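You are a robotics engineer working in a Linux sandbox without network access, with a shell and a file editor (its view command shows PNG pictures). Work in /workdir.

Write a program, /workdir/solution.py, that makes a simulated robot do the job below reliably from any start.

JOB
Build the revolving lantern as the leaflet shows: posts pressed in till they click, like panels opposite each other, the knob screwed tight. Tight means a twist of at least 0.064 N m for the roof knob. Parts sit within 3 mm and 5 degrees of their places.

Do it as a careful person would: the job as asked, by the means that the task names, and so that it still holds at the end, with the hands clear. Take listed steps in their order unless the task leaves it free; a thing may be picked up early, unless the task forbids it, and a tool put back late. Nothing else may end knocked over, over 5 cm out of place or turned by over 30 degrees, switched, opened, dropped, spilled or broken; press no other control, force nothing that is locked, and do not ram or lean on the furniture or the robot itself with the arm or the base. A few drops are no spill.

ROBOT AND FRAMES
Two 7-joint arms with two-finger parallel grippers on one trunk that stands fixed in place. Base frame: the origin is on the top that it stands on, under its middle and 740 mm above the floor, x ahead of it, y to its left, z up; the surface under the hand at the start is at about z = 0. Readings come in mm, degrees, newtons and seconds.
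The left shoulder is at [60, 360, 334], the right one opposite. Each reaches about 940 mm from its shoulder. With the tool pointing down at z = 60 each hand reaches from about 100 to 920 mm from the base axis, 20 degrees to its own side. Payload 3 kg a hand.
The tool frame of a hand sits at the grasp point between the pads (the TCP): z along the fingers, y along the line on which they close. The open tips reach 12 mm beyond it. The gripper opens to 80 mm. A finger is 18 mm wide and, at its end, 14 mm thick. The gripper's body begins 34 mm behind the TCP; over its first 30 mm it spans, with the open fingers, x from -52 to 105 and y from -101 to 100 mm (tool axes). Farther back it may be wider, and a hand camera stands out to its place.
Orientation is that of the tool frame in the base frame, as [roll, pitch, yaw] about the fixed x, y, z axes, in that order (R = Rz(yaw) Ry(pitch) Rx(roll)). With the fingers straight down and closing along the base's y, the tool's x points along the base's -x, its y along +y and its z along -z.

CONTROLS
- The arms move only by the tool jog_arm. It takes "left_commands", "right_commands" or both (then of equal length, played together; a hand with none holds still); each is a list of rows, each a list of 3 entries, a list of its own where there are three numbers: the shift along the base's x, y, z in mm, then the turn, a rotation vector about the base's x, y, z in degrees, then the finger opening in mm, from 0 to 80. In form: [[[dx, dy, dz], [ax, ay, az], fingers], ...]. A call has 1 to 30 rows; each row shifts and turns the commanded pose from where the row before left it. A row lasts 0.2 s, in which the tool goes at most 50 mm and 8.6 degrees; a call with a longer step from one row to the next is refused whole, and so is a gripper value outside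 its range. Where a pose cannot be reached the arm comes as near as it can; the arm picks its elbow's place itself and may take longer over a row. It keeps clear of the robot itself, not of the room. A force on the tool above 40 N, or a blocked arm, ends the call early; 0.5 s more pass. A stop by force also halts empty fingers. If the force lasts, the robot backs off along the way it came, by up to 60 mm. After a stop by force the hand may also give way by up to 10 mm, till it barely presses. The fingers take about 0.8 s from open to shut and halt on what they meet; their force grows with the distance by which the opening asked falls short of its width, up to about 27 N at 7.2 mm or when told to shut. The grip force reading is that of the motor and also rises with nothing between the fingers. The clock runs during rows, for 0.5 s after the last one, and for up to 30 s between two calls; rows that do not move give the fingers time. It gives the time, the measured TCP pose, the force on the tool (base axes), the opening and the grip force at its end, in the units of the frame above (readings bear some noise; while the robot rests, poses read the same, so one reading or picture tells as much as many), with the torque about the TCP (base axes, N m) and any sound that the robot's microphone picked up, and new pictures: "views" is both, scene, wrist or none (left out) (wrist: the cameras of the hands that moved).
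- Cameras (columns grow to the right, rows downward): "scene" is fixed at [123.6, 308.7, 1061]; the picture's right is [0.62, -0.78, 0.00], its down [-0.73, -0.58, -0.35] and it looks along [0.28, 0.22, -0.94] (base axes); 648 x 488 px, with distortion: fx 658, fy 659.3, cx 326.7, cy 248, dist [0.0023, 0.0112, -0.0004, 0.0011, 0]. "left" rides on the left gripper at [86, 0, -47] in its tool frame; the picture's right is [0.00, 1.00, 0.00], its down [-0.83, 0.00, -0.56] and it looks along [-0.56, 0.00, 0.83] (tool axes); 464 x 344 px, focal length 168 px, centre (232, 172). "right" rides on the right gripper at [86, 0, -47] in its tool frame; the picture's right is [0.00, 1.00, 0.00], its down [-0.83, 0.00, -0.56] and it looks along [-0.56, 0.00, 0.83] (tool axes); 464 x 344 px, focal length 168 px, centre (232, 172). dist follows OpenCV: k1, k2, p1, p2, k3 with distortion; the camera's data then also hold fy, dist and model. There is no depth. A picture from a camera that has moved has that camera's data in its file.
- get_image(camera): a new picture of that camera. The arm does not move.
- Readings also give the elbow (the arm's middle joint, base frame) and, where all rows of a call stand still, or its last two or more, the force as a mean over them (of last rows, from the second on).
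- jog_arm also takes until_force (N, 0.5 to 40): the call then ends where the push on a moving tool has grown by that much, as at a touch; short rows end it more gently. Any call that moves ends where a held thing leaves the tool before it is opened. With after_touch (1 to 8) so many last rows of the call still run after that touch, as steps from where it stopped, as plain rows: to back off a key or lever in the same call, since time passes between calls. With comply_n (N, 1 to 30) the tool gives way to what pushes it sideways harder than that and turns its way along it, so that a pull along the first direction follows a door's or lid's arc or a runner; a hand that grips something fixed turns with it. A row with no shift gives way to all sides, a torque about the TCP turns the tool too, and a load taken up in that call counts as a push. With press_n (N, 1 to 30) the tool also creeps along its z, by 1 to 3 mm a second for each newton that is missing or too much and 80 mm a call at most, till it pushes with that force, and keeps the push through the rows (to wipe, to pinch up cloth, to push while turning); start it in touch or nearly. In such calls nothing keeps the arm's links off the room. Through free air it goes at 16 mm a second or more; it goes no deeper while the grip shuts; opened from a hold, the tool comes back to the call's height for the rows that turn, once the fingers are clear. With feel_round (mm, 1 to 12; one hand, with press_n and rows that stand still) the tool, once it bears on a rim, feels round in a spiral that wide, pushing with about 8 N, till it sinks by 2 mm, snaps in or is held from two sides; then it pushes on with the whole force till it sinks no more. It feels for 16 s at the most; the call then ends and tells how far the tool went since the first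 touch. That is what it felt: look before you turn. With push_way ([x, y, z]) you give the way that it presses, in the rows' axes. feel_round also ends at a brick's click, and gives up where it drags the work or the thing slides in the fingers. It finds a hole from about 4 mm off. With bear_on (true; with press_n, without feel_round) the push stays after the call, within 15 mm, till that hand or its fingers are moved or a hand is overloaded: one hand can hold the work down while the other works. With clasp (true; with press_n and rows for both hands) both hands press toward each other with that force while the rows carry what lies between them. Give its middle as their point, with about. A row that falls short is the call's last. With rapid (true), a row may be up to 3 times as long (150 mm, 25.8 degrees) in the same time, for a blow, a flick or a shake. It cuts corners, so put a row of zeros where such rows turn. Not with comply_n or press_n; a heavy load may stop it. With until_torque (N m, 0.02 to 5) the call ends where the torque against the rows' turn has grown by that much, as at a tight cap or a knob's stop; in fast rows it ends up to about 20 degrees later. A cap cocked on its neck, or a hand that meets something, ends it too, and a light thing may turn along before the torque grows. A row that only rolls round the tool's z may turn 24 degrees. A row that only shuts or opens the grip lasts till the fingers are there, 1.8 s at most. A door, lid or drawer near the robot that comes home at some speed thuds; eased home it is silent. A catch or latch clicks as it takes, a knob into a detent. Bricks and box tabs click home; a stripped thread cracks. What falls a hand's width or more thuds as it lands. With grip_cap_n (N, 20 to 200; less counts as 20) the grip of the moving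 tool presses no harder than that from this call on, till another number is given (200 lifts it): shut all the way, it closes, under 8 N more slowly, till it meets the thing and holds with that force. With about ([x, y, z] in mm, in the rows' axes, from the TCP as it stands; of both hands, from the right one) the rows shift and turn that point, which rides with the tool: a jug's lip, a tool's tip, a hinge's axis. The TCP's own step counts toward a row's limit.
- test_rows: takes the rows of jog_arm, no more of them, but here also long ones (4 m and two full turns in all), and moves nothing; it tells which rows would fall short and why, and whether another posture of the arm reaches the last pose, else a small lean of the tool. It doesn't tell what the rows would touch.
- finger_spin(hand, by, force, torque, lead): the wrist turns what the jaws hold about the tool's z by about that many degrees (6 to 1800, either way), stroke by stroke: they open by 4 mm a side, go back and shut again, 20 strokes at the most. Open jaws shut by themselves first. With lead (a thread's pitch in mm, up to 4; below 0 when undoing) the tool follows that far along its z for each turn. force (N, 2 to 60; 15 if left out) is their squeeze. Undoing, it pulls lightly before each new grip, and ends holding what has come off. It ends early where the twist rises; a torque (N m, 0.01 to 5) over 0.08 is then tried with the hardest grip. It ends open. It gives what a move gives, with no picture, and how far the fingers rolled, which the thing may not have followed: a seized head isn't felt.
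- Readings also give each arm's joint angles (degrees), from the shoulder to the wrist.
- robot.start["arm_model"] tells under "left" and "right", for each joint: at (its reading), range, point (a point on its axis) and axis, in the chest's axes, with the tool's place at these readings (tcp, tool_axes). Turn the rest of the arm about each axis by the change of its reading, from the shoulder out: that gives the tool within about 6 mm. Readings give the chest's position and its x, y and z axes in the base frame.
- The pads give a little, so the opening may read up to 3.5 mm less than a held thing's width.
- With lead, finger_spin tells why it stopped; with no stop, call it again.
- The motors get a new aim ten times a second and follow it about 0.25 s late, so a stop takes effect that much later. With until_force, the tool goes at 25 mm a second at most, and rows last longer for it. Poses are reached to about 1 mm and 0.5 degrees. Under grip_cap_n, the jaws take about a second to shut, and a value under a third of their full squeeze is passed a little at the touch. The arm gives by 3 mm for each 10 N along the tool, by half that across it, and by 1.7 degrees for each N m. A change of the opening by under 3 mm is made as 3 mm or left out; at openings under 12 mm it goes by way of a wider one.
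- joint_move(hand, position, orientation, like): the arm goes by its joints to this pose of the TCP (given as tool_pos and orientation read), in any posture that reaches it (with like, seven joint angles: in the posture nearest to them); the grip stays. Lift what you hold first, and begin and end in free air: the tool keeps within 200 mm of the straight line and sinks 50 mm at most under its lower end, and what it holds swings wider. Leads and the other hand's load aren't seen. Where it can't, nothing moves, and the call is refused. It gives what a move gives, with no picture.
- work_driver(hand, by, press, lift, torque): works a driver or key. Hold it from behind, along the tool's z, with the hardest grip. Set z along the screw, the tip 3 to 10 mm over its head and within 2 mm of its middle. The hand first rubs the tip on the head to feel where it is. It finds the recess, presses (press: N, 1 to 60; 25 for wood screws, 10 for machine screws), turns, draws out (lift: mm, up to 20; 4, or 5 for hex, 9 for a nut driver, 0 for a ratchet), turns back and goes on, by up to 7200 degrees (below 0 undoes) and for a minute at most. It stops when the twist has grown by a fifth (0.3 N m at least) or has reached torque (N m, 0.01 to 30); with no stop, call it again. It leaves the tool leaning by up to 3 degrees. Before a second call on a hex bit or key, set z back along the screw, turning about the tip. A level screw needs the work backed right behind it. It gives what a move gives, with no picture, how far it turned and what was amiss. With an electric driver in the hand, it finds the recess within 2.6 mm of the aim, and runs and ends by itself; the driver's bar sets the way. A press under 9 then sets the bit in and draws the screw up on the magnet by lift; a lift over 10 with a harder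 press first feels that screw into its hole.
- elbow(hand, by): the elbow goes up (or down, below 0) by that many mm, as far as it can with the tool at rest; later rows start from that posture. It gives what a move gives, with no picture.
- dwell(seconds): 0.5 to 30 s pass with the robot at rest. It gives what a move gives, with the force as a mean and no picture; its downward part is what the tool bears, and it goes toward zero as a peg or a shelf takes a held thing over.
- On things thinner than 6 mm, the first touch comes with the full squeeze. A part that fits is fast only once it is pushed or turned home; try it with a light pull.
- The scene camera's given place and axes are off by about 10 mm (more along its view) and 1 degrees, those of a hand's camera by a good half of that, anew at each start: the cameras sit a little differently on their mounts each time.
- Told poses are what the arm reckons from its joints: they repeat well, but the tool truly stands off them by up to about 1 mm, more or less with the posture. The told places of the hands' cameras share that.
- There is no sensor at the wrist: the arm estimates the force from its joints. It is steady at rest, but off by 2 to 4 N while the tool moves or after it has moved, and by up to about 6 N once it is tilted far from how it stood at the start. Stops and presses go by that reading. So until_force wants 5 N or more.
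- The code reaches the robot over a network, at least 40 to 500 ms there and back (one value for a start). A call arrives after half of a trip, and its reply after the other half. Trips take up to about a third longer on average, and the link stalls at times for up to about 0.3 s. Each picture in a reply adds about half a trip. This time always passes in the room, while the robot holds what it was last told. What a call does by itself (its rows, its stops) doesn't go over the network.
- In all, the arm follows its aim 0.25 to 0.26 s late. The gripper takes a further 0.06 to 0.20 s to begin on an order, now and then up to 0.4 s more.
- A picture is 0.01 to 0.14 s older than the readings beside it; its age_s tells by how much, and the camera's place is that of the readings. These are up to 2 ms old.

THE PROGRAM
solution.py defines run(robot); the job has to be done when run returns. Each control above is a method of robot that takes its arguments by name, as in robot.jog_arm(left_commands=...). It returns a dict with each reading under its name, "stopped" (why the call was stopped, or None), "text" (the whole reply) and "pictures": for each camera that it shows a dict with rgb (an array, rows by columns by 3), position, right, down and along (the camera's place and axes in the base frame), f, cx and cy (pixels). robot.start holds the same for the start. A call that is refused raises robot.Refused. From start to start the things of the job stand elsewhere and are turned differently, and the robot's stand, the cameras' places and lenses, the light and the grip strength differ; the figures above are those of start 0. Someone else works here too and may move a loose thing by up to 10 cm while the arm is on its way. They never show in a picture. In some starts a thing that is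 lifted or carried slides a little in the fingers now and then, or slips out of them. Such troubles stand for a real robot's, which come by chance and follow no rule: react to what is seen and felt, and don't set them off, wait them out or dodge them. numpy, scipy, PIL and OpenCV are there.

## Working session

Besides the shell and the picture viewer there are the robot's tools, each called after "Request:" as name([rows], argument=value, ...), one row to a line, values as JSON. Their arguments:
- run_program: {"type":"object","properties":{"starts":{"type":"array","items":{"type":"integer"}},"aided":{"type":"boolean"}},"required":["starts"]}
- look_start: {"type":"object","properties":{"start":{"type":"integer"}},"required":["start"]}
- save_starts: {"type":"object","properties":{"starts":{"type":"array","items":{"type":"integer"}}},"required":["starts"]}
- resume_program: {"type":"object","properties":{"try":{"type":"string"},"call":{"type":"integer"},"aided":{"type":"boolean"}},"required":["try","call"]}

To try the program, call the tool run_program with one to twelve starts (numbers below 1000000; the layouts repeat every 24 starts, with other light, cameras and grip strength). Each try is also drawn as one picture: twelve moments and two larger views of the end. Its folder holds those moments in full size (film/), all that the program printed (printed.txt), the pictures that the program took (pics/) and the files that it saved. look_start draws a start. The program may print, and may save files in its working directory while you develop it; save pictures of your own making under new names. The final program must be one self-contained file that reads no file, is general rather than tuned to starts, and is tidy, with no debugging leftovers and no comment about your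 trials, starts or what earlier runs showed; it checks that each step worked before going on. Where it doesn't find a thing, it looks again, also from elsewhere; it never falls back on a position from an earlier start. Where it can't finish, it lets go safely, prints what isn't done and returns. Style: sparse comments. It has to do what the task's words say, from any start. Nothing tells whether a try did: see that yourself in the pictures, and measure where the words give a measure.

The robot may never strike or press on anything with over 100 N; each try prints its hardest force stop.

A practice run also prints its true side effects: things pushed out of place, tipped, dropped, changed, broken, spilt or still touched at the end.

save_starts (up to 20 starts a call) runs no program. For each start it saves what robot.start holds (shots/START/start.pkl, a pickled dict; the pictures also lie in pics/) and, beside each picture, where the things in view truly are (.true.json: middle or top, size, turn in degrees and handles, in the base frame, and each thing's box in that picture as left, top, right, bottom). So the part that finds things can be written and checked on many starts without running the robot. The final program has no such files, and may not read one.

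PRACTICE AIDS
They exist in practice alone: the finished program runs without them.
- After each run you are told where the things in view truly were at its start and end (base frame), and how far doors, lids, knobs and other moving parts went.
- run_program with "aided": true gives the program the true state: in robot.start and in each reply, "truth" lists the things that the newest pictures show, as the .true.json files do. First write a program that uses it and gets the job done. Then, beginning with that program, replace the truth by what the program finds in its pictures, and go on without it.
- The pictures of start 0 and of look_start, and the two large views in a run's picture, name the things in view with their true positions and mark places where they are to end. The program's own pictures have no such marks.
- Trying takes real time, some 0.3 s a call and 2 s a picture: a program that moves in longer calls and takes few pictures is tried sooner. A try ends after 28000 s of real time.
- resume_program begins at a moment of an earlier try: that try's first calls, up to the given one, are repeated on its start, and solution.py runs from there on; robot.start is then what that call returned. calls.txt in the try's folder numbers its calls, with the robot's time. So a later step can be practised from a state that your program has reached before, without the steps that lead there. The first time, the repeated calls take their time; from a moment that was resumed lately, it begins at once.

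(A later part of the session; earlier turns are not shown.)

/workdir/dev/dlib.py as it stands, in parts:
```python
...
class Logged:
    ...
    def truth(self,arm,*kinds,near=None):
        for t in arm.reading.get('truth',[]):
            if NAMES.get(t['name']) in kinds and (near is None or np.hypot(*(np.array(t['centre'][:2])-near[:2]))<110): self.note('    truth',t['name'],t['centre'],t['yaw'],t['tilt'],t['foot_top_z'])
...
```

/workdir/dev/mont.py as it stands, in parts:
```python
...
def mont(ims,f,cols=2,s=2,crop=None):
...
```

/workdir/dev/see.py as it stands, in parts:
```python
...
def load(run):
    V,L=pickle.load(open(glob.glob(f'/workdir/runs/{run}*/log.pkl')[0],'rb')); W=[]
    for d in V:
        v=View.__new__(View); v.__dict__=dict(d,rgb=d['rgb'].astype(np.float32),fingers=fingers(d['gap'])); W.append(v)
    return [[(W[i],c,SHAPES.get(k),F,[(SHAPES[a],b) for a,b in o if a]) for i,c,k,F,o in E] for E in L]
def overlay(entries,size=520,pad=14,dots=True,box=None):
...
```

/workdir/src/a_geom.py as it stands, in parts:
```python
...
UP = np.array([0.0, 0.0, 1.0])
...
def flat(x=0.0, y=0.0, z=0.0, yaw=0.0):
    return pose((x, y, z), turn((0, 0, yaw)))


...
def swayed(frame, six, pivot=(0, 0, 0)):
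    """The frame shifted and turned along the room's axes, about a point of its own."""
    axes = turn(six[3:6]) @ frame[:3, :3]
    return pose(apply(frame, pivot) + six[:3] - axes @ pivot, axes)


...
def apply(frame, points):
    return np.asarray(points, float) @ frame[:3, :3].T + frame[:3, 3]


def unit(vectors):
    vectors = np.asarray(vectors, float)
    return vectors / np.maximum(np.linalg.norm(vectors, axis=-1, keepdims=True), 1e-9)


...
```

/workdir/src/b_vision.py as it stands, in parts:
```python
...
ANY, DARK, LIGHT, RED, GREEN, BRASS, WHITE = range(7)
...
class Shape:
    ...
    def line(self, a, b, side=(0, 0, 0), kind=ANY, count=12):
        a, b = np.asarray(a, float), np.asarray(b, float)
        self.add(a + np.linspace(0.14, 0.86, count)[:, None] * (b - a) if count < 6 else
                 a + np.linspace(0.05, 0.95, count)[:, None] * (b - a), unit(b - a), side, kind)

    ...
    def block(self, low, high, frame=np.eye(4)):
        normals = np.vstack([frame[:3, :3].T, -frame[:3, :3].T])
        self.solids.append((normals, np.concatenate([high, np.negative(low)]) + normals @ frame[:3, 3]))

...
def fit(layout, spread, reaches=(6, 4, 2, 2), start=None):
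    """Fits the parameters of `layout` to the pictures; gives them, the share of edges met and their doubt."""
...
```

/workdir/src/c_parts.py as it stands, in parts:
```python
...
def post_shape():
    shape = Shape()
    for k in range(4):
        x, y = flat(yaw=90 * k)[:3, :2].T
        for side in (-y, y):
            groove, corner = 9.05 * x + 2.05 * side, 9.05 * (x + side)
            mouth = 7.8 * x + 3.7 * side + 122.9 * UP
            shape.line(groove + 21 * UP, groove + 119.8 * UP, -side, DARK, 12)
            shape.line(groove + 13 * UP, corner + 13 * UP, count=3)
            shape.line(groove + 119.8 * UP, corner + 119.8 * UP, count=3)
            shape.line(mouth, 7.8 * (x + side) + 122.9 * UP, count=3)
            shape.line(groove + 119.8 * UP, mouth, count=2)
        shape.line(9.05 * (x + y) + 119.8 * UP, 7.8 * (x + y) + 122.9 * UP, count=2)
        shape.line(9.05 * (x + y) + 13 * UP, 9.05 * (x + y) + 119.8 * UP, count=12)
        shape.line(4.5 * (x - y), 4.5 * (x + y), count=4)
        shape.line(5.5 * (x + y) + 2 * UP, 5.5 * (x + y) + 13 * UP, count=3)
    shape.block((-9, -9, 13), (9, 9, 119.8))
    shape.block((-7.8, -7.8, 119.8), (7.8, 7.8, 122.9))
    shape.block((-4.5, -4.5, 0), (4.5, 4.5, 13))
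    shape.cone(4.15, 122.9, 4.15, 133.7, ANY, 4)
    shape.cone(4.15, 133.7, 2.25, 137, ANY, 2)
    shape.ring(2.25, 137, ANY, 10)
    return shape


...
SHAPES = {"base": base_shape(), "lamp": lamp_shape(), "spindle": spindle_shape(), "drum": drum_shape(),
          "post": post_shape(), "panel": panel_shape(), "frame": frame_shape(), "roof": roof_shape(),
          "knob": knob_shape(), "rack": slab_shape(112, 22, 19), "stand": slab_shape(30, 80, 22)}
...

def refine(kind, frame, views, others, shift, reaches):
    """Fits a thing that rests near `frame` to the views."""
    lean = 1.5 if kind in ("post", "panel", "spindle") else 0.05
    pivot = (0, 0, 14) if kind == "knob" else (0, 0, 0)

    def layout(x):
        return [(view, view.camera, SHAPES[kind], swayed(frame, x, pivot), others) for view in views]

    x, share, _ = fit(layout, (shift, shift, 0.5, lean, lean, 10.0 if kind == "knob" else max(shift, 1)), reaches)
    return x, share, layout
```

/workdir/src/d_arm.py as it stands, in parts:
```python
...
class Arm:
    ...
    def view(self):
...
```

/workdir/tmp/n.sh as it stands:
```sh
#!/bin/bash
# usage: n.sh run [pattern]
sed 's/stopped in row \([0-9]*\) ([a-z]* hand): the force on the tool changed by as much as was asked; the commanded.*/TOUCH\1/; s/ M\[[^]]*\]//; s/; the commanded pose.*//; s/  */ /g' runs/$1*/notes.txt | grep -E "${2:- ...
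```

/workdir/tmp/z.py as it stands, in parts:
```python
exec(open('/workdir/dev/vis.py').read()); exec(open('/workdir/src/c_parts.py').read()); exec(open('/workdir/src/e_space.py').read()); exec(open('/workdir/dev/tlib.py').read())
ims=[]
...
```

Request:
run_program(starts=[20,12,3,30], aided=true)

```text
start 20: the program ran to its end; ended at 715 s after 352 calls; force stops 1, the hardest at 40 N; side effects: lt roof is still touched; picture: runs/014_start20/film.png
truly, at the start (base frame, mm): lantern base middle [370.0, -132.0, 11.0], turned 89.0 degrees; red lantern panel middle [325.0, 389.0, 59.0], turned -98.0 degrees; yellow lantern panel middle [404.0, 377.0, 59.0], turned -98.0 degrees; red lantern panel middle [364.0, 383.0, 59.0], turned -98.0 degrees; yellow lantern panel middle [443.0, 371.0, 59.0], turned -98.0 degrees; round lamp middle [236.0, 405.0, 12.0], turned -159.0 degrees; brass spindle middle [210.0, 270.0, 56.0], turned -91.0 degrees; picture drum middle [371.0, 12.0, 29.0], turned -5.0 degrees; top frame middle [230.0, 77.0, 6.0], turned -98.0 degrees; lantern roof middle [424.0, 136.0, 36.0], turned 3.0 degrees; grooved post middle [390.0, 267.0, 75.0], turned -91.0 degrees; grooved post middle [345.0, 267.0, 75.0], turned -91.0 degrees; grooved post middle [300.0, 268.0, 75.0], turned -91.0 degrees; grooved post middle [255.0, 269.0, 75.0], turned -91.0 degrees; roof knob middle [509.0, 365.0, 13.0], turned 93.0 degrees; lantern leaflet middle [625.0, 59.0, 133.0], turned -85.0 degrees
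truly, at the end (base frame, mm): lantern base middle [379.0, -131.0, 11.0], turned 91.0 degrees; yellow lantern panel middle [325.0, -132.0, 76.0], turned -90.0 degrees; top frame middle [378.0, -131.0, 138.0], turned -179.0 degrees; lantern roof middle [376.0, -130.0, 194.0], turned -179.0 degrees; grooved post middle [324.0, -78.0, 78.0], turned 2.0 degrees; grooved post middle [434.0, -185.0, 78.0], turned 91.0 degrees; grooved post middle [432.0, -77.0, 78.0], turned 91.0 degrees; grooved post middle [326.0, -186.0, 78.0], turned -179.0 degrees; juice strainer middle [390.0, -250.0, 13.0], turned -90.0 degrees; bronze bush middle [305.0, -250.0, 11.0], turned -90.0 degrees; fluted roller middle [345.0, -345.0, 81.0], turned -90.0 degrees; bronze bush middle [235.0, -250.0, 11.0], turned -90.0 degrees; feed guide middle [421.0, -345.0, 46.0], turned -90.0 degrees; ringed roller middle [255.0, -345.0, 70.0], turned -90.0 degrees; roller holder middle [330.0, -345.0, 12.0], turned -90.0 degrees; lantern leaflet middle [625.0, 59.0, 133.0], turned -85.0 degrees

start 12: the program ran to its end; ended at 790 s after 361 calls; force stops 0; side effects: lt roof is still touched; picture: runs/014_start12/film.png
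truly, at the start (base frame, mm): lantern base middle [250.0, 197.0, 11.0], turned 64.0 degrees; red lantern panel middle [440.0, 653.0, 59.0], turned -91.0 degrees; yellow lantern panel middle [520.0, 651.0, 59.0], turned -91.0 degrees; red lantern panel middle [480.0, 652.0, 59.0], turned -91.0 degrees; yellow lantern panel middle [560.0, 651.0, 59.0], turned -91.0 degrees; round lamp middle [226.0, 638.0, 12.0], turned 11.0 degrees; brass spindle middle [251.0, 565.0, 56.0], turned -91.0 degrees; picture drum middle [441.0, 248.0, 29.0], turned 118.0 degrees; top frame middle [254.0, 424.0, 6.0], turned 27.0 degrees; lantern roof middle [445.0, 411.0, 36.0], turned -87.0 degrees; grooved post middle [431.0, 561.0, 75.0], turned -91.0 degrees; grooved post middle [386.0, 562.0, 75.0], turned -91.0 degrees; grooved post middle [341.0, 563.0, 75.0], turned -91.0 degrees; grooved post middle [296.0, 564.0, 75.0], turned -91.0 degrees; roof knob middle [111.0, 644.0, 13.0], turned 170.0 degrees; post holder middle [341.0, 563.0, 10.0], turned 89.0 degrees
truly, at the end (base frame, mm): lantern base middle [419.0, 206.0, 11.0], turned 68.0 degrees; red lantern panel middle [399.0, 156.0, 76.0], turned -22.0 degrees; red lantern panel middle [440.0, 255.0, 76.0], turned -22.0 degrees; yellow lantern panel middle [370.0, 226.0, 76.0], turned 68.0 degrees; top frame middle [419.0, 207.0, 138.0], turned -112.0 degrees; lantern roof middle [421.0, 209.0, 195.0], turned 68.0 degrees; grooved post middle [449.0, 135.0, 78.0], turned 158.0 degrees; grooved post middle [490.0, 235.0, 78.0], turned 158.0 degrees; grooved post middle [390.0, 276.0, 78.0], turned -23.0 degrees; grooved post middle [349.0, 176.0, 78.0], turned 158.0 degrees; roof knob middle [111.0, 644.0, 13.0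], turned 170.0 degrees; juice strainer middle [390.0, 50.0, 13.0], turned -90.0 degrees; bronze bush middle [305.0, 50.0, 11.0], turned -90.0 degrees; lantern leaflet middle [640.0, 362.0, 133.0], turned -92.0 degrees; fluted roller middle [345.0, -45.0, 81.0], turned -90.0 degrees; feed guide middle [421.0, -45.0, 46.0], turned -90.0 degrees

start 3: the program ran to its end; ended at 92 s after 47 calls; force stops 0; side effects: none; picture: runs/014_start3/film.png
truly, at the start (base frame, mm): lantern base middle [241.0, -12.0, 11.0], turned -99.0 degrees; red lantern panel middle [375.0, 475.0, 59.0], turned -82.0 degrees; yellow lantern panel middle [454.0, 486.0, 59.0], turned -82.0 degrees; red lantern panel middle [415.0, 480.0, 59.0], turned -82.0 degrees; yellow lantern panel middle [494.0, 492.0, 59.0], turned -82.0 degrees; round lamp middle [162.0, 435.0, 12.0], turned -45.0 degrees; brass spindle middle [238.0, 353.0, 56.0], turned -89.0 degrees; picture drum middle [413.0, 24.0, 29.0], turned 158.0 degrees; top frame middle [210.0, 216.0, 6.0], turned 0.0 degrees; lantern roof middle [386.0, 194.0, 36.0], turned 174.0 degrees; grooved post middle [418.0, 357.0, 75.0], turned -89.0 degrees; grooved post middle [373.0, 356.0, 75.0], turned -89.0 degrees; grooved post middle [328.0, 355.0, 75.0], turned -89.0 degrees; grooved post middle [283.0, 354.0, 75.0], turned -89.0 degrees; roof knob middle [319.0, 421.0, 13.0], turned -117.0 degrees; lantern leaflet middle [629.0, 195.0, 133.0], turned -94.0 degrees
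truly, at the end (base frame, mm): lantern base middle [241.0, -12.0, 11.0], turned -99.0 degrees; red lantern panel middle [375.0, 475.0, 59.0], turned -82.0 degrees; yellow lantern panel middle [454.0, 486.0, 59.0], turned -82.0 degrees; red lantern panel middle [415.0, 480.0, 59.0], turned -82.0 degrees; yellow lantern panel middle [494.0, 492.0, 59.0], turned -82.0 degrees; round lamp middle [162.0, 435.0, 12.0], turned -45.0 degrees; brass spindle middle [238.0, 353.0, 56.0], turned -89.0 degrees; picture drum middle [413.0, 24.0, 29.0], turned 158.0 degrees; top frame middle [210.0, 216.0, 6.0], turned 0.0 degrees; lantern roof middle [386.0, 194.0, 36.0], turned 174.0 degrees; grooved post middle [418.0, 357.0, 75.0], turned -89.0 degrees; grooved post middle [373.0, 356.0, 75.0], turned -89.0 degrees; grooved post middle [328.0, 355.0, 75.0], turned -89.0 degrees; grooved post middle [283.0, 354.0, 75.0], turned -89.0 degrees; roof knob middle [319.0, 421.0, 13.0], turned -117.0 degrees; steel gear middle [340.0, -705.0, 9.0], turned -81.0 degrees

start 30: the program ran to its end; ended at 174 s after 78 calls; force stops 0; side effects: none; picture: runs/014_start30/film.png
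truly, at the start (base frame, mm): lantern base middle [306.0, -74.0, 11.0], turned -85.0 degrees; red lantern panel middle [462.0, 373.0, 59.0], turned -86.0 degrees; yellow lantern panel middle [542.0, 378.0, 59.0], turned -86.0 degrees; red lantern panel middle [502.0, 376.0, 59.0], turned -86.0 degrees; yellow lantern panel middle [582.0, 381.0, 59.0], turned -86.0 degrees; round lamp middle [257.0, 339.0, 12.0], turned -40.0 degrees; brass spindle middle [248.0, 265.0, 56.0], turned -97.0 degrees; picture drum middle [472.0, -116.0, 29.0], turned 94.0 degrees; top frame middle [189.0, 113.0, 6.0], turned -110.0 degrees; lantern roof middle [426.0, 95.0, 36.0], turned -90.0 degrees; grooved post middle [427.0, 244.0, 75.0], turned -97.0 degrees; grooved post middle [382.0, 249.0, 75.0], turned -97.0 degrees; grooved post middle [338.0, 254.0, 75.0], turned -97.0 degrees; grooved post middle [293.0, 259.0, 75.0], turned -97.0 degrees; roof knob middle [281.0, 429.0, 13.0], turned -29.0 degrees; lantern leaflet middle [643.0, 93.0, 133.0], turned -93.0 degrees
truly, at the end (base frame, mm): lantern base middle [306.0, -74.0, 11.0], turned -85.0 degrees; red lantern panel middle [462.0, 373.0, 59.0], turned -86.0 degrees; yellow lantern panel middle [542.0, 378.0, 59.0], turned -86.0 degrees; red lantern panel middle [502.0, 376.0, 59.0], turned -86.0 degrees; yellow lantern panel middle [582.0, 381.0, 59.0], turned -86.0 degrees; round lamp middle [306.0, -74.0, 26.0], turned 175.0 degrees; brass spindle middle [248.0, 265.0, 56.0], turned -89.0 degrees; picture drum middle [472.0, -116.0, 29.0], turned 94.0 degrees; top frame middle [189.0, 113.0, 6.0], turned -110.0 degrees; lantern roof middle [426.0, 95.0, 36.0], turned -90.0 degrees; grooved post middle [427.0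, 244.0, 75.0], turned -97.0 degrees; grooved post middle [382.0, 249.0, 75.0], turned -97.0 degrees; grooved post middle [338.0, 254.0, 75.0], turned -97.0 degrees; grooved post middle [293.0, 259.0, 75.0], turned -97.0 degrees; roof knob middle [281.0, 429.0, 13.0], turned -29.0 degrees; post holder middle [338.0, 254.0, 10.0], turned 83.0 degrees
```

```bash
cd /workdir; P="LOST|FOUND|MISS|SLID|felt|short|dragged|clicked F|Failed|Lost|Error|40 N"; tmp/n.sh 014_start20 "$P" 200; echo; tmp/n.sh 014_start12 "$P" 200;  tmp/n.sh 014_start12 | awk '/== roof/{n++} n>=1' | head -24; echo; tmp/n.sh 014_start3/ | tail -1;  grep " no " runs/014_start3/notes.txt | cut -c1-190| uniq | head -8; echo; tmp/n.sh 014_start30 "" 200 | tail -22 | grep -v "\^\|File"
```

```text
 no right 3.08 12.00 right hand would fall short: row 7, 8, 9, 10, 11, 12, 13, 14, 15, 16, 17 (row 7: the arm would meet the other arm; short by 55.0 mm and 17.0 degrees; another posture of the arm re
 no right 3.08 12.00 right hand would fall short: row 7, 8, 9, 10, 11, 12, 13, 14, 15, 16, 17 (row 7: the arm would meet the other arm; short by 55.0 mm and 17.0 degrees; another posture of the arm re
 no right 3.67 12.00 right hand would fall short: row 6, 7, 8, 9, 10, 11, 12, 13, 14, 15, 16 (row 6: the arm would meet the other arm; short by 53.0 mm and 16.0 degrees; another posture of the arm rea
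 no right 3.67 12.00 right hand would fall short: row 6, 7, 8, 9, 10, 11, 12, 13, 14, 15, 16 (row 6: the arm would meet the other arm; short by 53.0 mm and 16.0 degrees; another posture of the arm rea
 no right 5.31 0.00 right hand would fall short: row 4, 5, 6, 7, 8, 9, 10, 11, 12, 13 (row 4: the arm would meet the other arm; short by 54.0 mm and 3.0 degrees; another posture of the arm reaches the
 no right 5.31 0.00 right hand would fall short: row 4, 5, 6, 7, 8, 9, 10, 11, 12, 13 (row 4: the arm would meet the other arm; short by 54.0 mm and 3.0 degrees; another posture of the arm reaches the
 no right 6.60 0.00 right hand would fall short: row 6, 7, 8, 9, 10, 11, 12, 13, 14, 15 (row 6: the arm would meet the other arm; short by 71.0 mm and 21.0 degrees; another posture of the arm reaches 
 no right 6.60 0.00 right hand would fall short: row 6, 7, 8, 9, 10, 11, 12, 13, 14, 15 (row 6: the arm would meet the other arm; short by 71.0 mm and 21.0 degrees; another posture of the arm reaches 
 no right 7.97 0.00 right hand would fall short: row 7, 8, 9, 10, 11, 12, 13, 14, 15, 16, 17 (row 7: the arm would meet the other arm; short by 65.0 mm and 20.0 degrees; another posture of the arm rea
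 no right 7.97 0.00 right hand would fall short: row 7, 8, 9, 10, 11, 12, 13, 14, 15, 16, 17 (row 7: the arm would meet the other arm; short by 65.0 mm and 20.0 degrees; another posture of the arm rea
 no right 10.85 12.00 right hand would fall short: row 7, 8, 9, 10, 11, 12, 13, 14, 15, 16, 17 (row 7: the arm would meet the other arm; short by 45.0 mm and 14.0 degrees; another posture of the arm r
 no right 10.85 12.00 right hand would fall short: row 7, 8, 9, 10, 11, 12, 13, 14, 15, 16, 17 (row 7: the arm would meet the other arm; short by 45.0 mm and 14.0 degrees; another posture of the arm r
eased 20.52 r t182 [ 372.3 -131.1 121.5] F[1. 0.2 0.2] gap 3.0/36 stopped in row 2 (right hand): the force on the tool passed its limit at 40 N (the readings are from after the stop)
SLID [-3.88 0.14 -0.9 ] [0.15 0.56 0.41]
LOST post r t304 [301.3 267.7 145.8] F[ 0.8 0.7 -2.3] gap 11.3/0 
FOUND post [300.0, 268.0, 75.0] -91.00 0 [6.0, 143.0] was [301.72 267.29 0. ]
SLID [ 1.48 0.11 11.73] [0.14 1.4 0.19]
MISS roof 6.27
SLID [ 0.55 -0.11 2.6 ] [ 0.03 0.08 -1.93]
felt 134.72 l t617 [ 375.5 -131.5 194.5] F[-2.3 2.7 9.5] gap 21.2/36 the left tool went since the first touch: [0.9, 1.1, -1.7]
MISS roof 4.72
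SLID [-0.55 0.01 -1.58] [ 0.1 0.3 -3.11]
felt 136.41 l t641 [ 382.5 -131.9 194.6] F[-4. -3.1 6. ] gap 21.2/36 the left tool went since the first touch: [4.9, 0.6, 0.2]
MISS roof 6.41
SLID [-0.28 0.11 -0.92] [-0.75 -1.96 -4.21]
felt 135.01 l t665 [ 380.9 -130.4 192.4] F[-3.4 -0.8 6.2] gap 21.2/36 the left tool went since the first touch: [2.7, 1.1, -1.2]
MISS roof 5.01
felt 135.71 l t689 [ 381.1 -132.1 191.9] F[-2.3 3.2 7.7] gap 21.2/36 the left tool went since the first touch: [2.2, 1.5, -0.4]
MISS roof 5.71
felt 136.28 l t713 [ 377.3 -130.9 192. ] F[ 3. -2.2 6. ] gap 21.2/36 the left tool went since the first touch: [-2.3, -0.9, 0.0]
MISS roof 6.28
 raise Failed("the %s does not go into its place" % kind)
<run_path>.Failed: the roof does not go into its place

LOST spindle l t152 [250.7 564.2 130.9] F[0.3 0.2 0.3] gap 3.0/32 
FOUND spindle [255.0, 561.0, 56.0] -97.00 7 [3.0, 109.0] was [249.28 565.29 0. ]
dragged [420. 208.] l t299 [444.3 136.8 122.3] F[-2.5 1.3 -0.6] gap 18.2/33 
SLID [ 3.25 -0.22 -3.21] [-0.56 -3.58 0.12]
 no right 0.20 0.00 right hand would fall short: row 7, 8, 9, 10, 11, 12, 13, 14, 15, 16 (row 7: the arm would meet the other arm; short by 11.0 mm and 2.0 degrees; another posture of the arm reaches 
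 no right 0.20 0.00 right hand would fall short: row 7, 8, 9, 10, 11, 12, 13, 14, 15, 16 (row 7: the arm would meet the other arm; short by 11.0 mm and 2.0 degrees; another posture of the arm reaches 
 no right 0.34 0.00 right hand would fall short: row 7, 8, 9, 10, 11, 12, 13, 14, 15, 16 (row 7: the arm would meet the other arm; short by 10.0 mm and 1.0 degrees; another posture of the arm reaches 
 no right 0.34 0.00 right hand would fall short: row 7, 8, 9, 10, 11, 12, 13, 14, 15, 16 (row 7: the arm would meet the other arm; short by 10.0 mm and 1.0 degrees; another posture of the arm reaches 
MISS roof 6.73
felt 135.50 l t689 [418.8 208.6 191.9] F[-0.3 2.2 5.3] gap 21.4/32 the left tool went since the first touch: [1.8, -0.4, -1.2]
MISS roof 5.50
felt 136.52 l t714 [419.1 207.8 191.8] F[-5.2 -0.8 7.7] gap 21.4/32 the left tool went since the first touch: [2.4, -0.1, 0.0]
MISS roof 6.52
felt 136.61 l t739 [416.8 210.1 191.9] F[-0.6 -5.7 7.3] gap 21.4/32 the left tool went since the first touch: [-1.3, 2.0, 0.1]
MISS roof 6.61
felt 136.45 l t764 [419.2 209.3 191.8] F[-5. -2.6 9.1] gap 21.4/32 the left tool went since the first touch: [2.0, 0.8, 0.0]
MISS roof 6.45
SLID [ 2.06 -0.18 -1.83] [-0.2 1.21 -1.22]
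felt 137.02 l t788 [420.1 209.6 192.4] F[-8.4 -4.1 10.9] gap 21.4/32 the left tool went since the first touch: [0.5, 1.5, 0.6]
MISS roof 7.02
 raise Failed("the %s does not go into its place" % kind)
<run_path>.Failed: the roof does not go into its place
== roof left 0.20 tilt 0.00 [0. 0.] 0
#125 refit roof [-0.66 0.45 0.04 0.01 0.01 0.02] 0.92
#126 refit roof [ 0.06 -0.16 0.15 0.01 0. -0.06] 0.91
down [ 0.44 -0.18 -0.11] l t647 [444.2 411.7 57.3] F[ 1.2 -1.5 0.4] gap 41.9/0 
shut l t649 [444. 411.8 57.2] F[ 0.7 -0.5 0.5] gap 21.4/32 
#127 held roof [ 0.93 -0.11 -0.62 -0.48 0.06 0.01] 0.85
#128 lantern [ 0.28 -0.39 -0.13 0.04 -0.03 0.17] 0.79
#129 held roof [ 0.98 -0.09 -0.65 -0.39 0.07 -0.02] 0.82
#130 lantern [ 0.37 -0.2 -0.18 0.07 -0.04 -0.14] 0.88
#131 held roof [ 1.01 -0.1 -0.64 -0.42 0.09 -0.03] 0.82
#132 lantern [-0.18 0.17 -0.07 0.08 -0.04 -0.04] 0.88
off [-0.22 -0.04 21.02] [0.11 0.02 0.25]
in 136.73 l t665 [417.3 208.9 193.2] F[ 0.2 -1.7 1.6] gap 21.4/32 TOUCH5
MISS roof 6.73
#133 held roof [ 0.97 -0.02 -0.76 -0.35 -0.01 -0.06] 0.83
#134 lantern [-0.31 0.08 0.59 -0.02 0.01 -0.03] 0.88
#135 held roof [ 0.99 -0.16 -0.69 -0.37 0.03 0. ] 0.83
#136 lantern [ 0.28 -0.1 0.55 -0.02 0.01 0.03] 0.90
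#137 held roof [ 0.99 -0.18 -0.71 -0.36 0.02 0.01] 0.83
#138 lantern [ 0.09 -0.08 0.44 -0.01 0.01 -0.08] 0.89
off [ 0.07 0.33 20.41] [ 0.05 -0.06 -0.21]
in 136.70 l t672 [416.8 209.2 193.1] F[ 0.1 -1.5 -0.6] gap 21.4/32 TOUCH6
felt 135.50 l t689 [418.8 208.6 191.9] F[-0.3 2.2 5.3] gap 21.4/32 the left tool went since the first touch: [1.8, -0.4, -1.2]
MISS roof 5.50

  no left 6.98 43.00 left hand would fall short: row 10, 11, 12 (row 10: joint 4 at its end (1 is at the shoulder); short by 30.0 mm and 0.0 degrees; another posture of the arm reaches the l
  no left 7.39 43.00 left hand would fall short: row 10, 11, 12 (row 10: the arm would meet the robot's body; short by 6.0 mm and 0.0 degrees; another posture of the arm reaches the last pos
  no left 7.48 43.00 left hand would fall short: row 10, 11, 12, 15 (row 10: the arm would meet the robot's body; short by 11.0 mm and 0.0 degrees; another posture of the arm reaches the las
<run_path>.Failed: no way to bring the lamp to its place

press 15.82 l t129 [305.8 -74.3 38.3] F[-2.8 0.7 7.3] gap 34.8/23 
eased 15.82 l t130 [305.5 -74. 38.3] F[-1.6 -0.8 4. ] gap 34.8/23 
 truth lantern base [306.0, -74.0, 11.0] -85.00 0 [0.0, 22.0]
 truth round lamp [306.0, -74.0, 26.0] 175.00 0 [14.0, 38.0]
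#11 lantern [ 0.04 0.13 -0.24 0.01 -0. 0.06] 0.95
#12 refit lamp [-0.45 -0.66 1.21 -0. -0. -0. ] 0.90
seat lamp 0.90 [0.4 0.7 1.21] [ 0. 0. -0.]
== spindle right 1.05 tilt 0.00 [ 0. -0.] 0
#13 refit spindle [-0.42 -0.96 -0.04 -0.13 0.8 -0. ] 0.95
#14 refit spindle [-0.2 -0.17 0.02 -0.1 0.05 0.01] 0.97
down [-0.67 0.34 0.18] r t163 [248.3 263.8 104.8] F[ 0.5 -0.2 1.3] gap 24.0/0 
shut r t164 [248.3 263.8 104.9] F[ 0.6 -0.2 1.5] gap 3.0/23 
LOST spindle r t165 [248.2 264.2 127.6] F[0.1 0.3 0.1] gap 0.0/18 stopped in row 5 (right hand): the held thing left the tool
short r t174 [247.6 263.8 254.7] F[-0.8 0.4 -0.3] gap 60.0/0 right hand out of reach, approached as far as the arm can: row 1 (row 1: the arm would meet the other arm; short by 1.0 mm and 6.0 degrees)
EXC 250,-30),250,look=True)
 self.settle(arm, goal, look)
 raise Failed("the %s hand could not get to %s" % (arm.hand, goal[:3, 3].round()))
<run_path>.Failed: the right hand could not get to [247. 264. 250.]sed: can't read runs/014_start3/*/notes.txt: No such file or directory
```

```bash
cd /workdir; tmp/n.sh 014_start20 "" 150 | grep -B4 -A1 "SLID\|LOST" | grep -v "lantern" | head -28; echo; tmp/n.sh 014_start12 "" 150 | grep -B3 -A1 "SLID\|LOST" | grep -v lantern | head -12; tmp/n.sh 014_start12 "^shut" 150 | awk '{printf "%s ",$NF}'
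```

```text
#33 refit post [-1.67 0.52 -0.33 0.26 -0.83 0.46] 0.78
#34 refit post [-0.72 -0.09 -0.44 -0.01 0.47 -0.43] 0.71
down [ 0.1 -0.14 0.03] r t226 [386.8 266.8 119.2] F[ 1.5 -0.3 -0.1] gap 35.4/0 
shut r t228 [386.8 266.8 119.2] F[ 1.5 -0.3 0.1] gap 17.9/36 
SLID [-3.88 0.14 -0.9 ] [0.15 0.56 0.41]
#35 held post [-3.82 0.13 3.1 0.15 0.56 0.41] 0.87
--
#53 refit post [ 1.17 -0.09 -0.21 -0.05 -0.32 0.01] 0.76
#54 refit post [ 0.27 -0.09 -0.64 -0.25 0.02 0.49] 0.75
down [-0.17 -1.03 0.05] r t301 [301. 267.4 119.1] F[ 0.9 0.7 -0.3] gap 36.1/0 
shut r t303 [301. 267.4 119.2] F[1.8 0.4 0.5] gap 17.7/36 
LOST post r t304 [301.3 267.7 145.8] F[ 0.8 0.7 -2.3] gap 11.3/0 
FOUND post [300.0, 268.0, 75.0] -91.00 0 [6.0, 143.0] was [301.72 267.29 0. ]
--
#107 held panel [ 0.76 -0.13 0.84 -0.2 0.57 0.4 ] 0.74
#109 held panel [ 0.34 -0.09 0.15 -0.14 0.47 0.43] 0.75
SLID [ 1.48 0.11 11.73] [0.14 1.4 0.19]
#111 held panel [ 1.09 0.15 -2.26 0.14 1.4 0.19] 0.97
--
#133 held roof [ 0.42 0.05 2.65 -0.05 0.11 -1.84] 0.85
#135 held roof [ 0.51 0.04 2.65 0.01 0.13 -1.88] 0.85
SLID [ 0.55 -0.11 2.6 ] [ 0.03 0.08 -1.93]
#137 held roof [ 0.28 -0.1 -0.39 0.11 5.08 -1.93] 0.81
--
#139 held roof [-0.49 0.14 -1.54 0.37 0.13 -3.33] 0.83
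#141 held roof [-0.43 0.05 -1.58 0.19 0.13 -3.37] 0.85
SLID [-0.55 0.01 -1.58] [ 0.1 0.3 -3.11]
#143 held roof [-0.53 0. 2.42 0.1 0.3 -3.11] 0.77

#14 refit spindle [-0.19 0.34 -0.02 0.29 0.12 -0.01] 0.88
down [ 0.39 -0.74 0.1 ] l t149 [251.5 564.4 105. ] F[ 1. -0.7 0.5] gap 23.8/0 
shut l t150 [251.5 564.4 105. ] F[ 1. -0.8 0.5] gap 9.6/32 
LOST spindle l t152 [250.7 564.2 130.9] F[0.3 0.2 0.3] gap 3.0/32 
FOUND spindle [255.0, 561.0, 56.0] -97.00 7 [3.0, 109.0] was [249.28 565.29 0. ]
--
shut l t420 [439.5 650.6 105.9] F[-0.5 -1.4 1.1] gap 3.0/32 
#77 held panel [ 0.44 -0.05 -0.64 -0.4 -0.29 0.14] 0.91
SLID [ 3.25 -0.22 -3.21] [-0.56 -3.58 0.12]
#79 held panel [ 3.25 -0.22 -3.21 -0.56 1.42 0.09] 0.95
--
MISS roof 6.45
33.7/32 9.6/32 9.6/32 53.5/8 18.2/32 18.2/32 17.8/32 18.2/32 3.0/32 3.0/32 3.0/32 3.0/32 27.4/32 21.4/32 
```

```bash
cd /workdir; python3 dev/see.py 014_start20 33,34,34r,35 4 460; tmp/n.sh 014_start20 "lens"
```

```text
#0 lens left [-1.51 2.08 3.65 -0.35 -0.16 -0.13 0.39 -0.05 0.05] 0.95
#1 lens right [-1.21 -1.51 -6.18 0.34 -0.44 -0.3 0.1 0.08 0.62] 0.97
```

View /workdir/tmp/a.png

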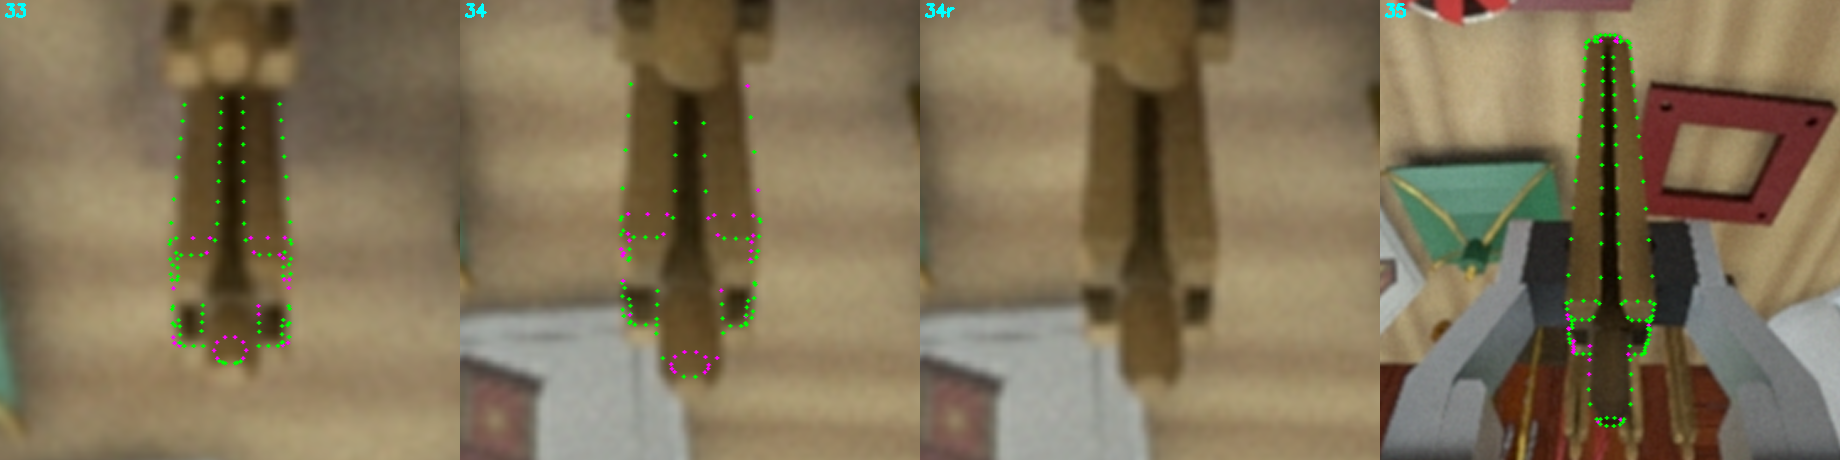

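```bash
cd /workdir; python3 - <<'E'
s=open('src/c_parts.py').read()
s=s.replace('''            shape.line(groove + 119.8 * UP, mouth, count=2)
''','''            shape.line(groove + 119.8 * UP, mouth, count=2)
            shape.line(groove + 119.8 * UP, groove - 4.5 * x + 119.8 * UP, -side, DARK, 3)
''').replace('''    shape.block((-7.8, -7.8, 119.8), (7.8, 7.8, 122.9))
''','').replace('''        shape.line(5.5 * (x + y) + 2 * UP, 5.5 * (x + y) + 13 * UP, count=3)
''','''        shape.line(5.5 * (x + y) + 2 * UP, 5.5 * (x + y) + 13 * UP, count=3)
        shape.block((3.4, 3.4, 119.8), (8, 8, 122.9), flat(yaw=90 * k))
''')
a=s.index('def refine')
s=s[:a]+'''def refine(kind, frame, views, others, shift, reaches):
    """Fits a thing that rests near `frame` to the views."""
    slim = kind in ("post", "panel", "spindle")
    pivot = (0, 0, 14) if kind == "knob" else (0, 0, 0)
    spread = (shift, shift, 0.5, 1.5 if slim else 0.05, 1.5 if slim else 0.05, 10.0 if kind == "knob" else max(shift, 1))

    def layout(x):
        return [(view, view.camera, SHAPES[kind], swayed(frame, x, pivot), others) for view in views]

    x, share, _ = fit(layout, spread, reaches)
    if slim and shift > 1.5:
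        along = np.append(unit((frame - views[-1].camera)[:2, 3]), np.zeros(4))
        tries = [fit(layout, spread, (2, 2, 2), x + step * along) for step in (-4, -2, 2, 4)]
        x, share, _ = max([(x, share + 0.01, None)] + tries, key=lambda entry: entry[1])
    return x, share, layout
'''
open('src/c_parts.py','w').write(s)
E
cat > tmp/fq.py <<'E'
__name__='m'; exec(open('/workdir/dev/see.py').read())
import re
ims=[]
for run in ('014_start20','014_start12','012_start6','012_start23'):
    L=load(run); N=open(glob.glob(f'/workdir/runs/{run}*/notes.txt')[0]).read().split('\n'); T=pickle.load(open(glob.glob(f'/workdir/runs/{run}*/truth.pkl')[0],'rb'))
    for l in N:
        m=re.match(r'#(\d+) refit post',l)
        if m and len(L[int(m.group(1))])==2:
            E=L[int(m.group(1))]; F=E[0][3]; c=min([t['centre'] for t in T if t['name']=='grooved post'],key=lambda c:np.hypot(*(F[:2,3]-c[:2])))
            x,share,lay=refine('post',F,[e[0] for e in E],E[0][4],3,(5,3,2,2)); G=lay(x)[0][3]
            print(run[-3:],m.group(1),'old',l.split()[-1],apply(F,(0,0,115))[:2]-c[:2],'new %.2f'%share,apply(G,(0,0,115))[:2]-c[:2])
            if len(ims)<4: ims.append((m.group(1),overlay(lay(x),440,6)))
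mont(ims,'/workdir/tmp/a.png',4,1)
E
python3 tmp/fq.py
```

```text
t20 34 old 0.71 [-3.1  -0.07] new 0.75 [0.99 0.02]
t20 44 old 0.67 [-3.21  0.76] new 0.72 [0.65 0.77]
t20 54 old 0.75 [0.83 0.43] new 0.75 [1.32 0.43]
t20 56 old 0.82 [0.11 0.26] new 0.80 [0.32 0.26]
t20 66 old 0.82 [-0.64 -0.31] new 0.81 [-0.73 -0.31]
t12 36 old 0.86 [-0.33 -0.23] new 0.83 [-0.2  -0.23]
t12 46 old 0.87 [ 0.18 -0.26] new 0.84 [ 0.3  -0.23]
t12 56 old 0.86 [ 0.06 -0.32] new 0.81 [ 0.19 -0.32]
t12 66 old 0.86 [-0.67 -1.15] new 0.86 [-0.7  -1.49]
rt6 34 old 0.31] [-0.02 -0.33] new 0.74 [-0.03 -0.34]
rt6 44 old 0.32] [ 0.42 -0.46] new 0.74 [ 0.63 -0.47]
rt6 54 old 0.33] [-0.23  0.15] new 0.72 [-0.21  0.13]
rt6 64 old 0.35] [-0.07  0.38] new 0.67 [-0.03  0.36]
t23 34 old ] [-0.06  0.05] new 0.79 [-0.12  0.06]
t23 44 old ] [ 0.44 -0.53] new 0.83 [ 0.52 -0.52]
t23 54 old ] [ 0.76 -0.73] new 0.79 [ 1.01 -0.75]
t23 64 old 0.3] [ 0.01 -1.15] new 0.84 [-0.01 -1.45]
```

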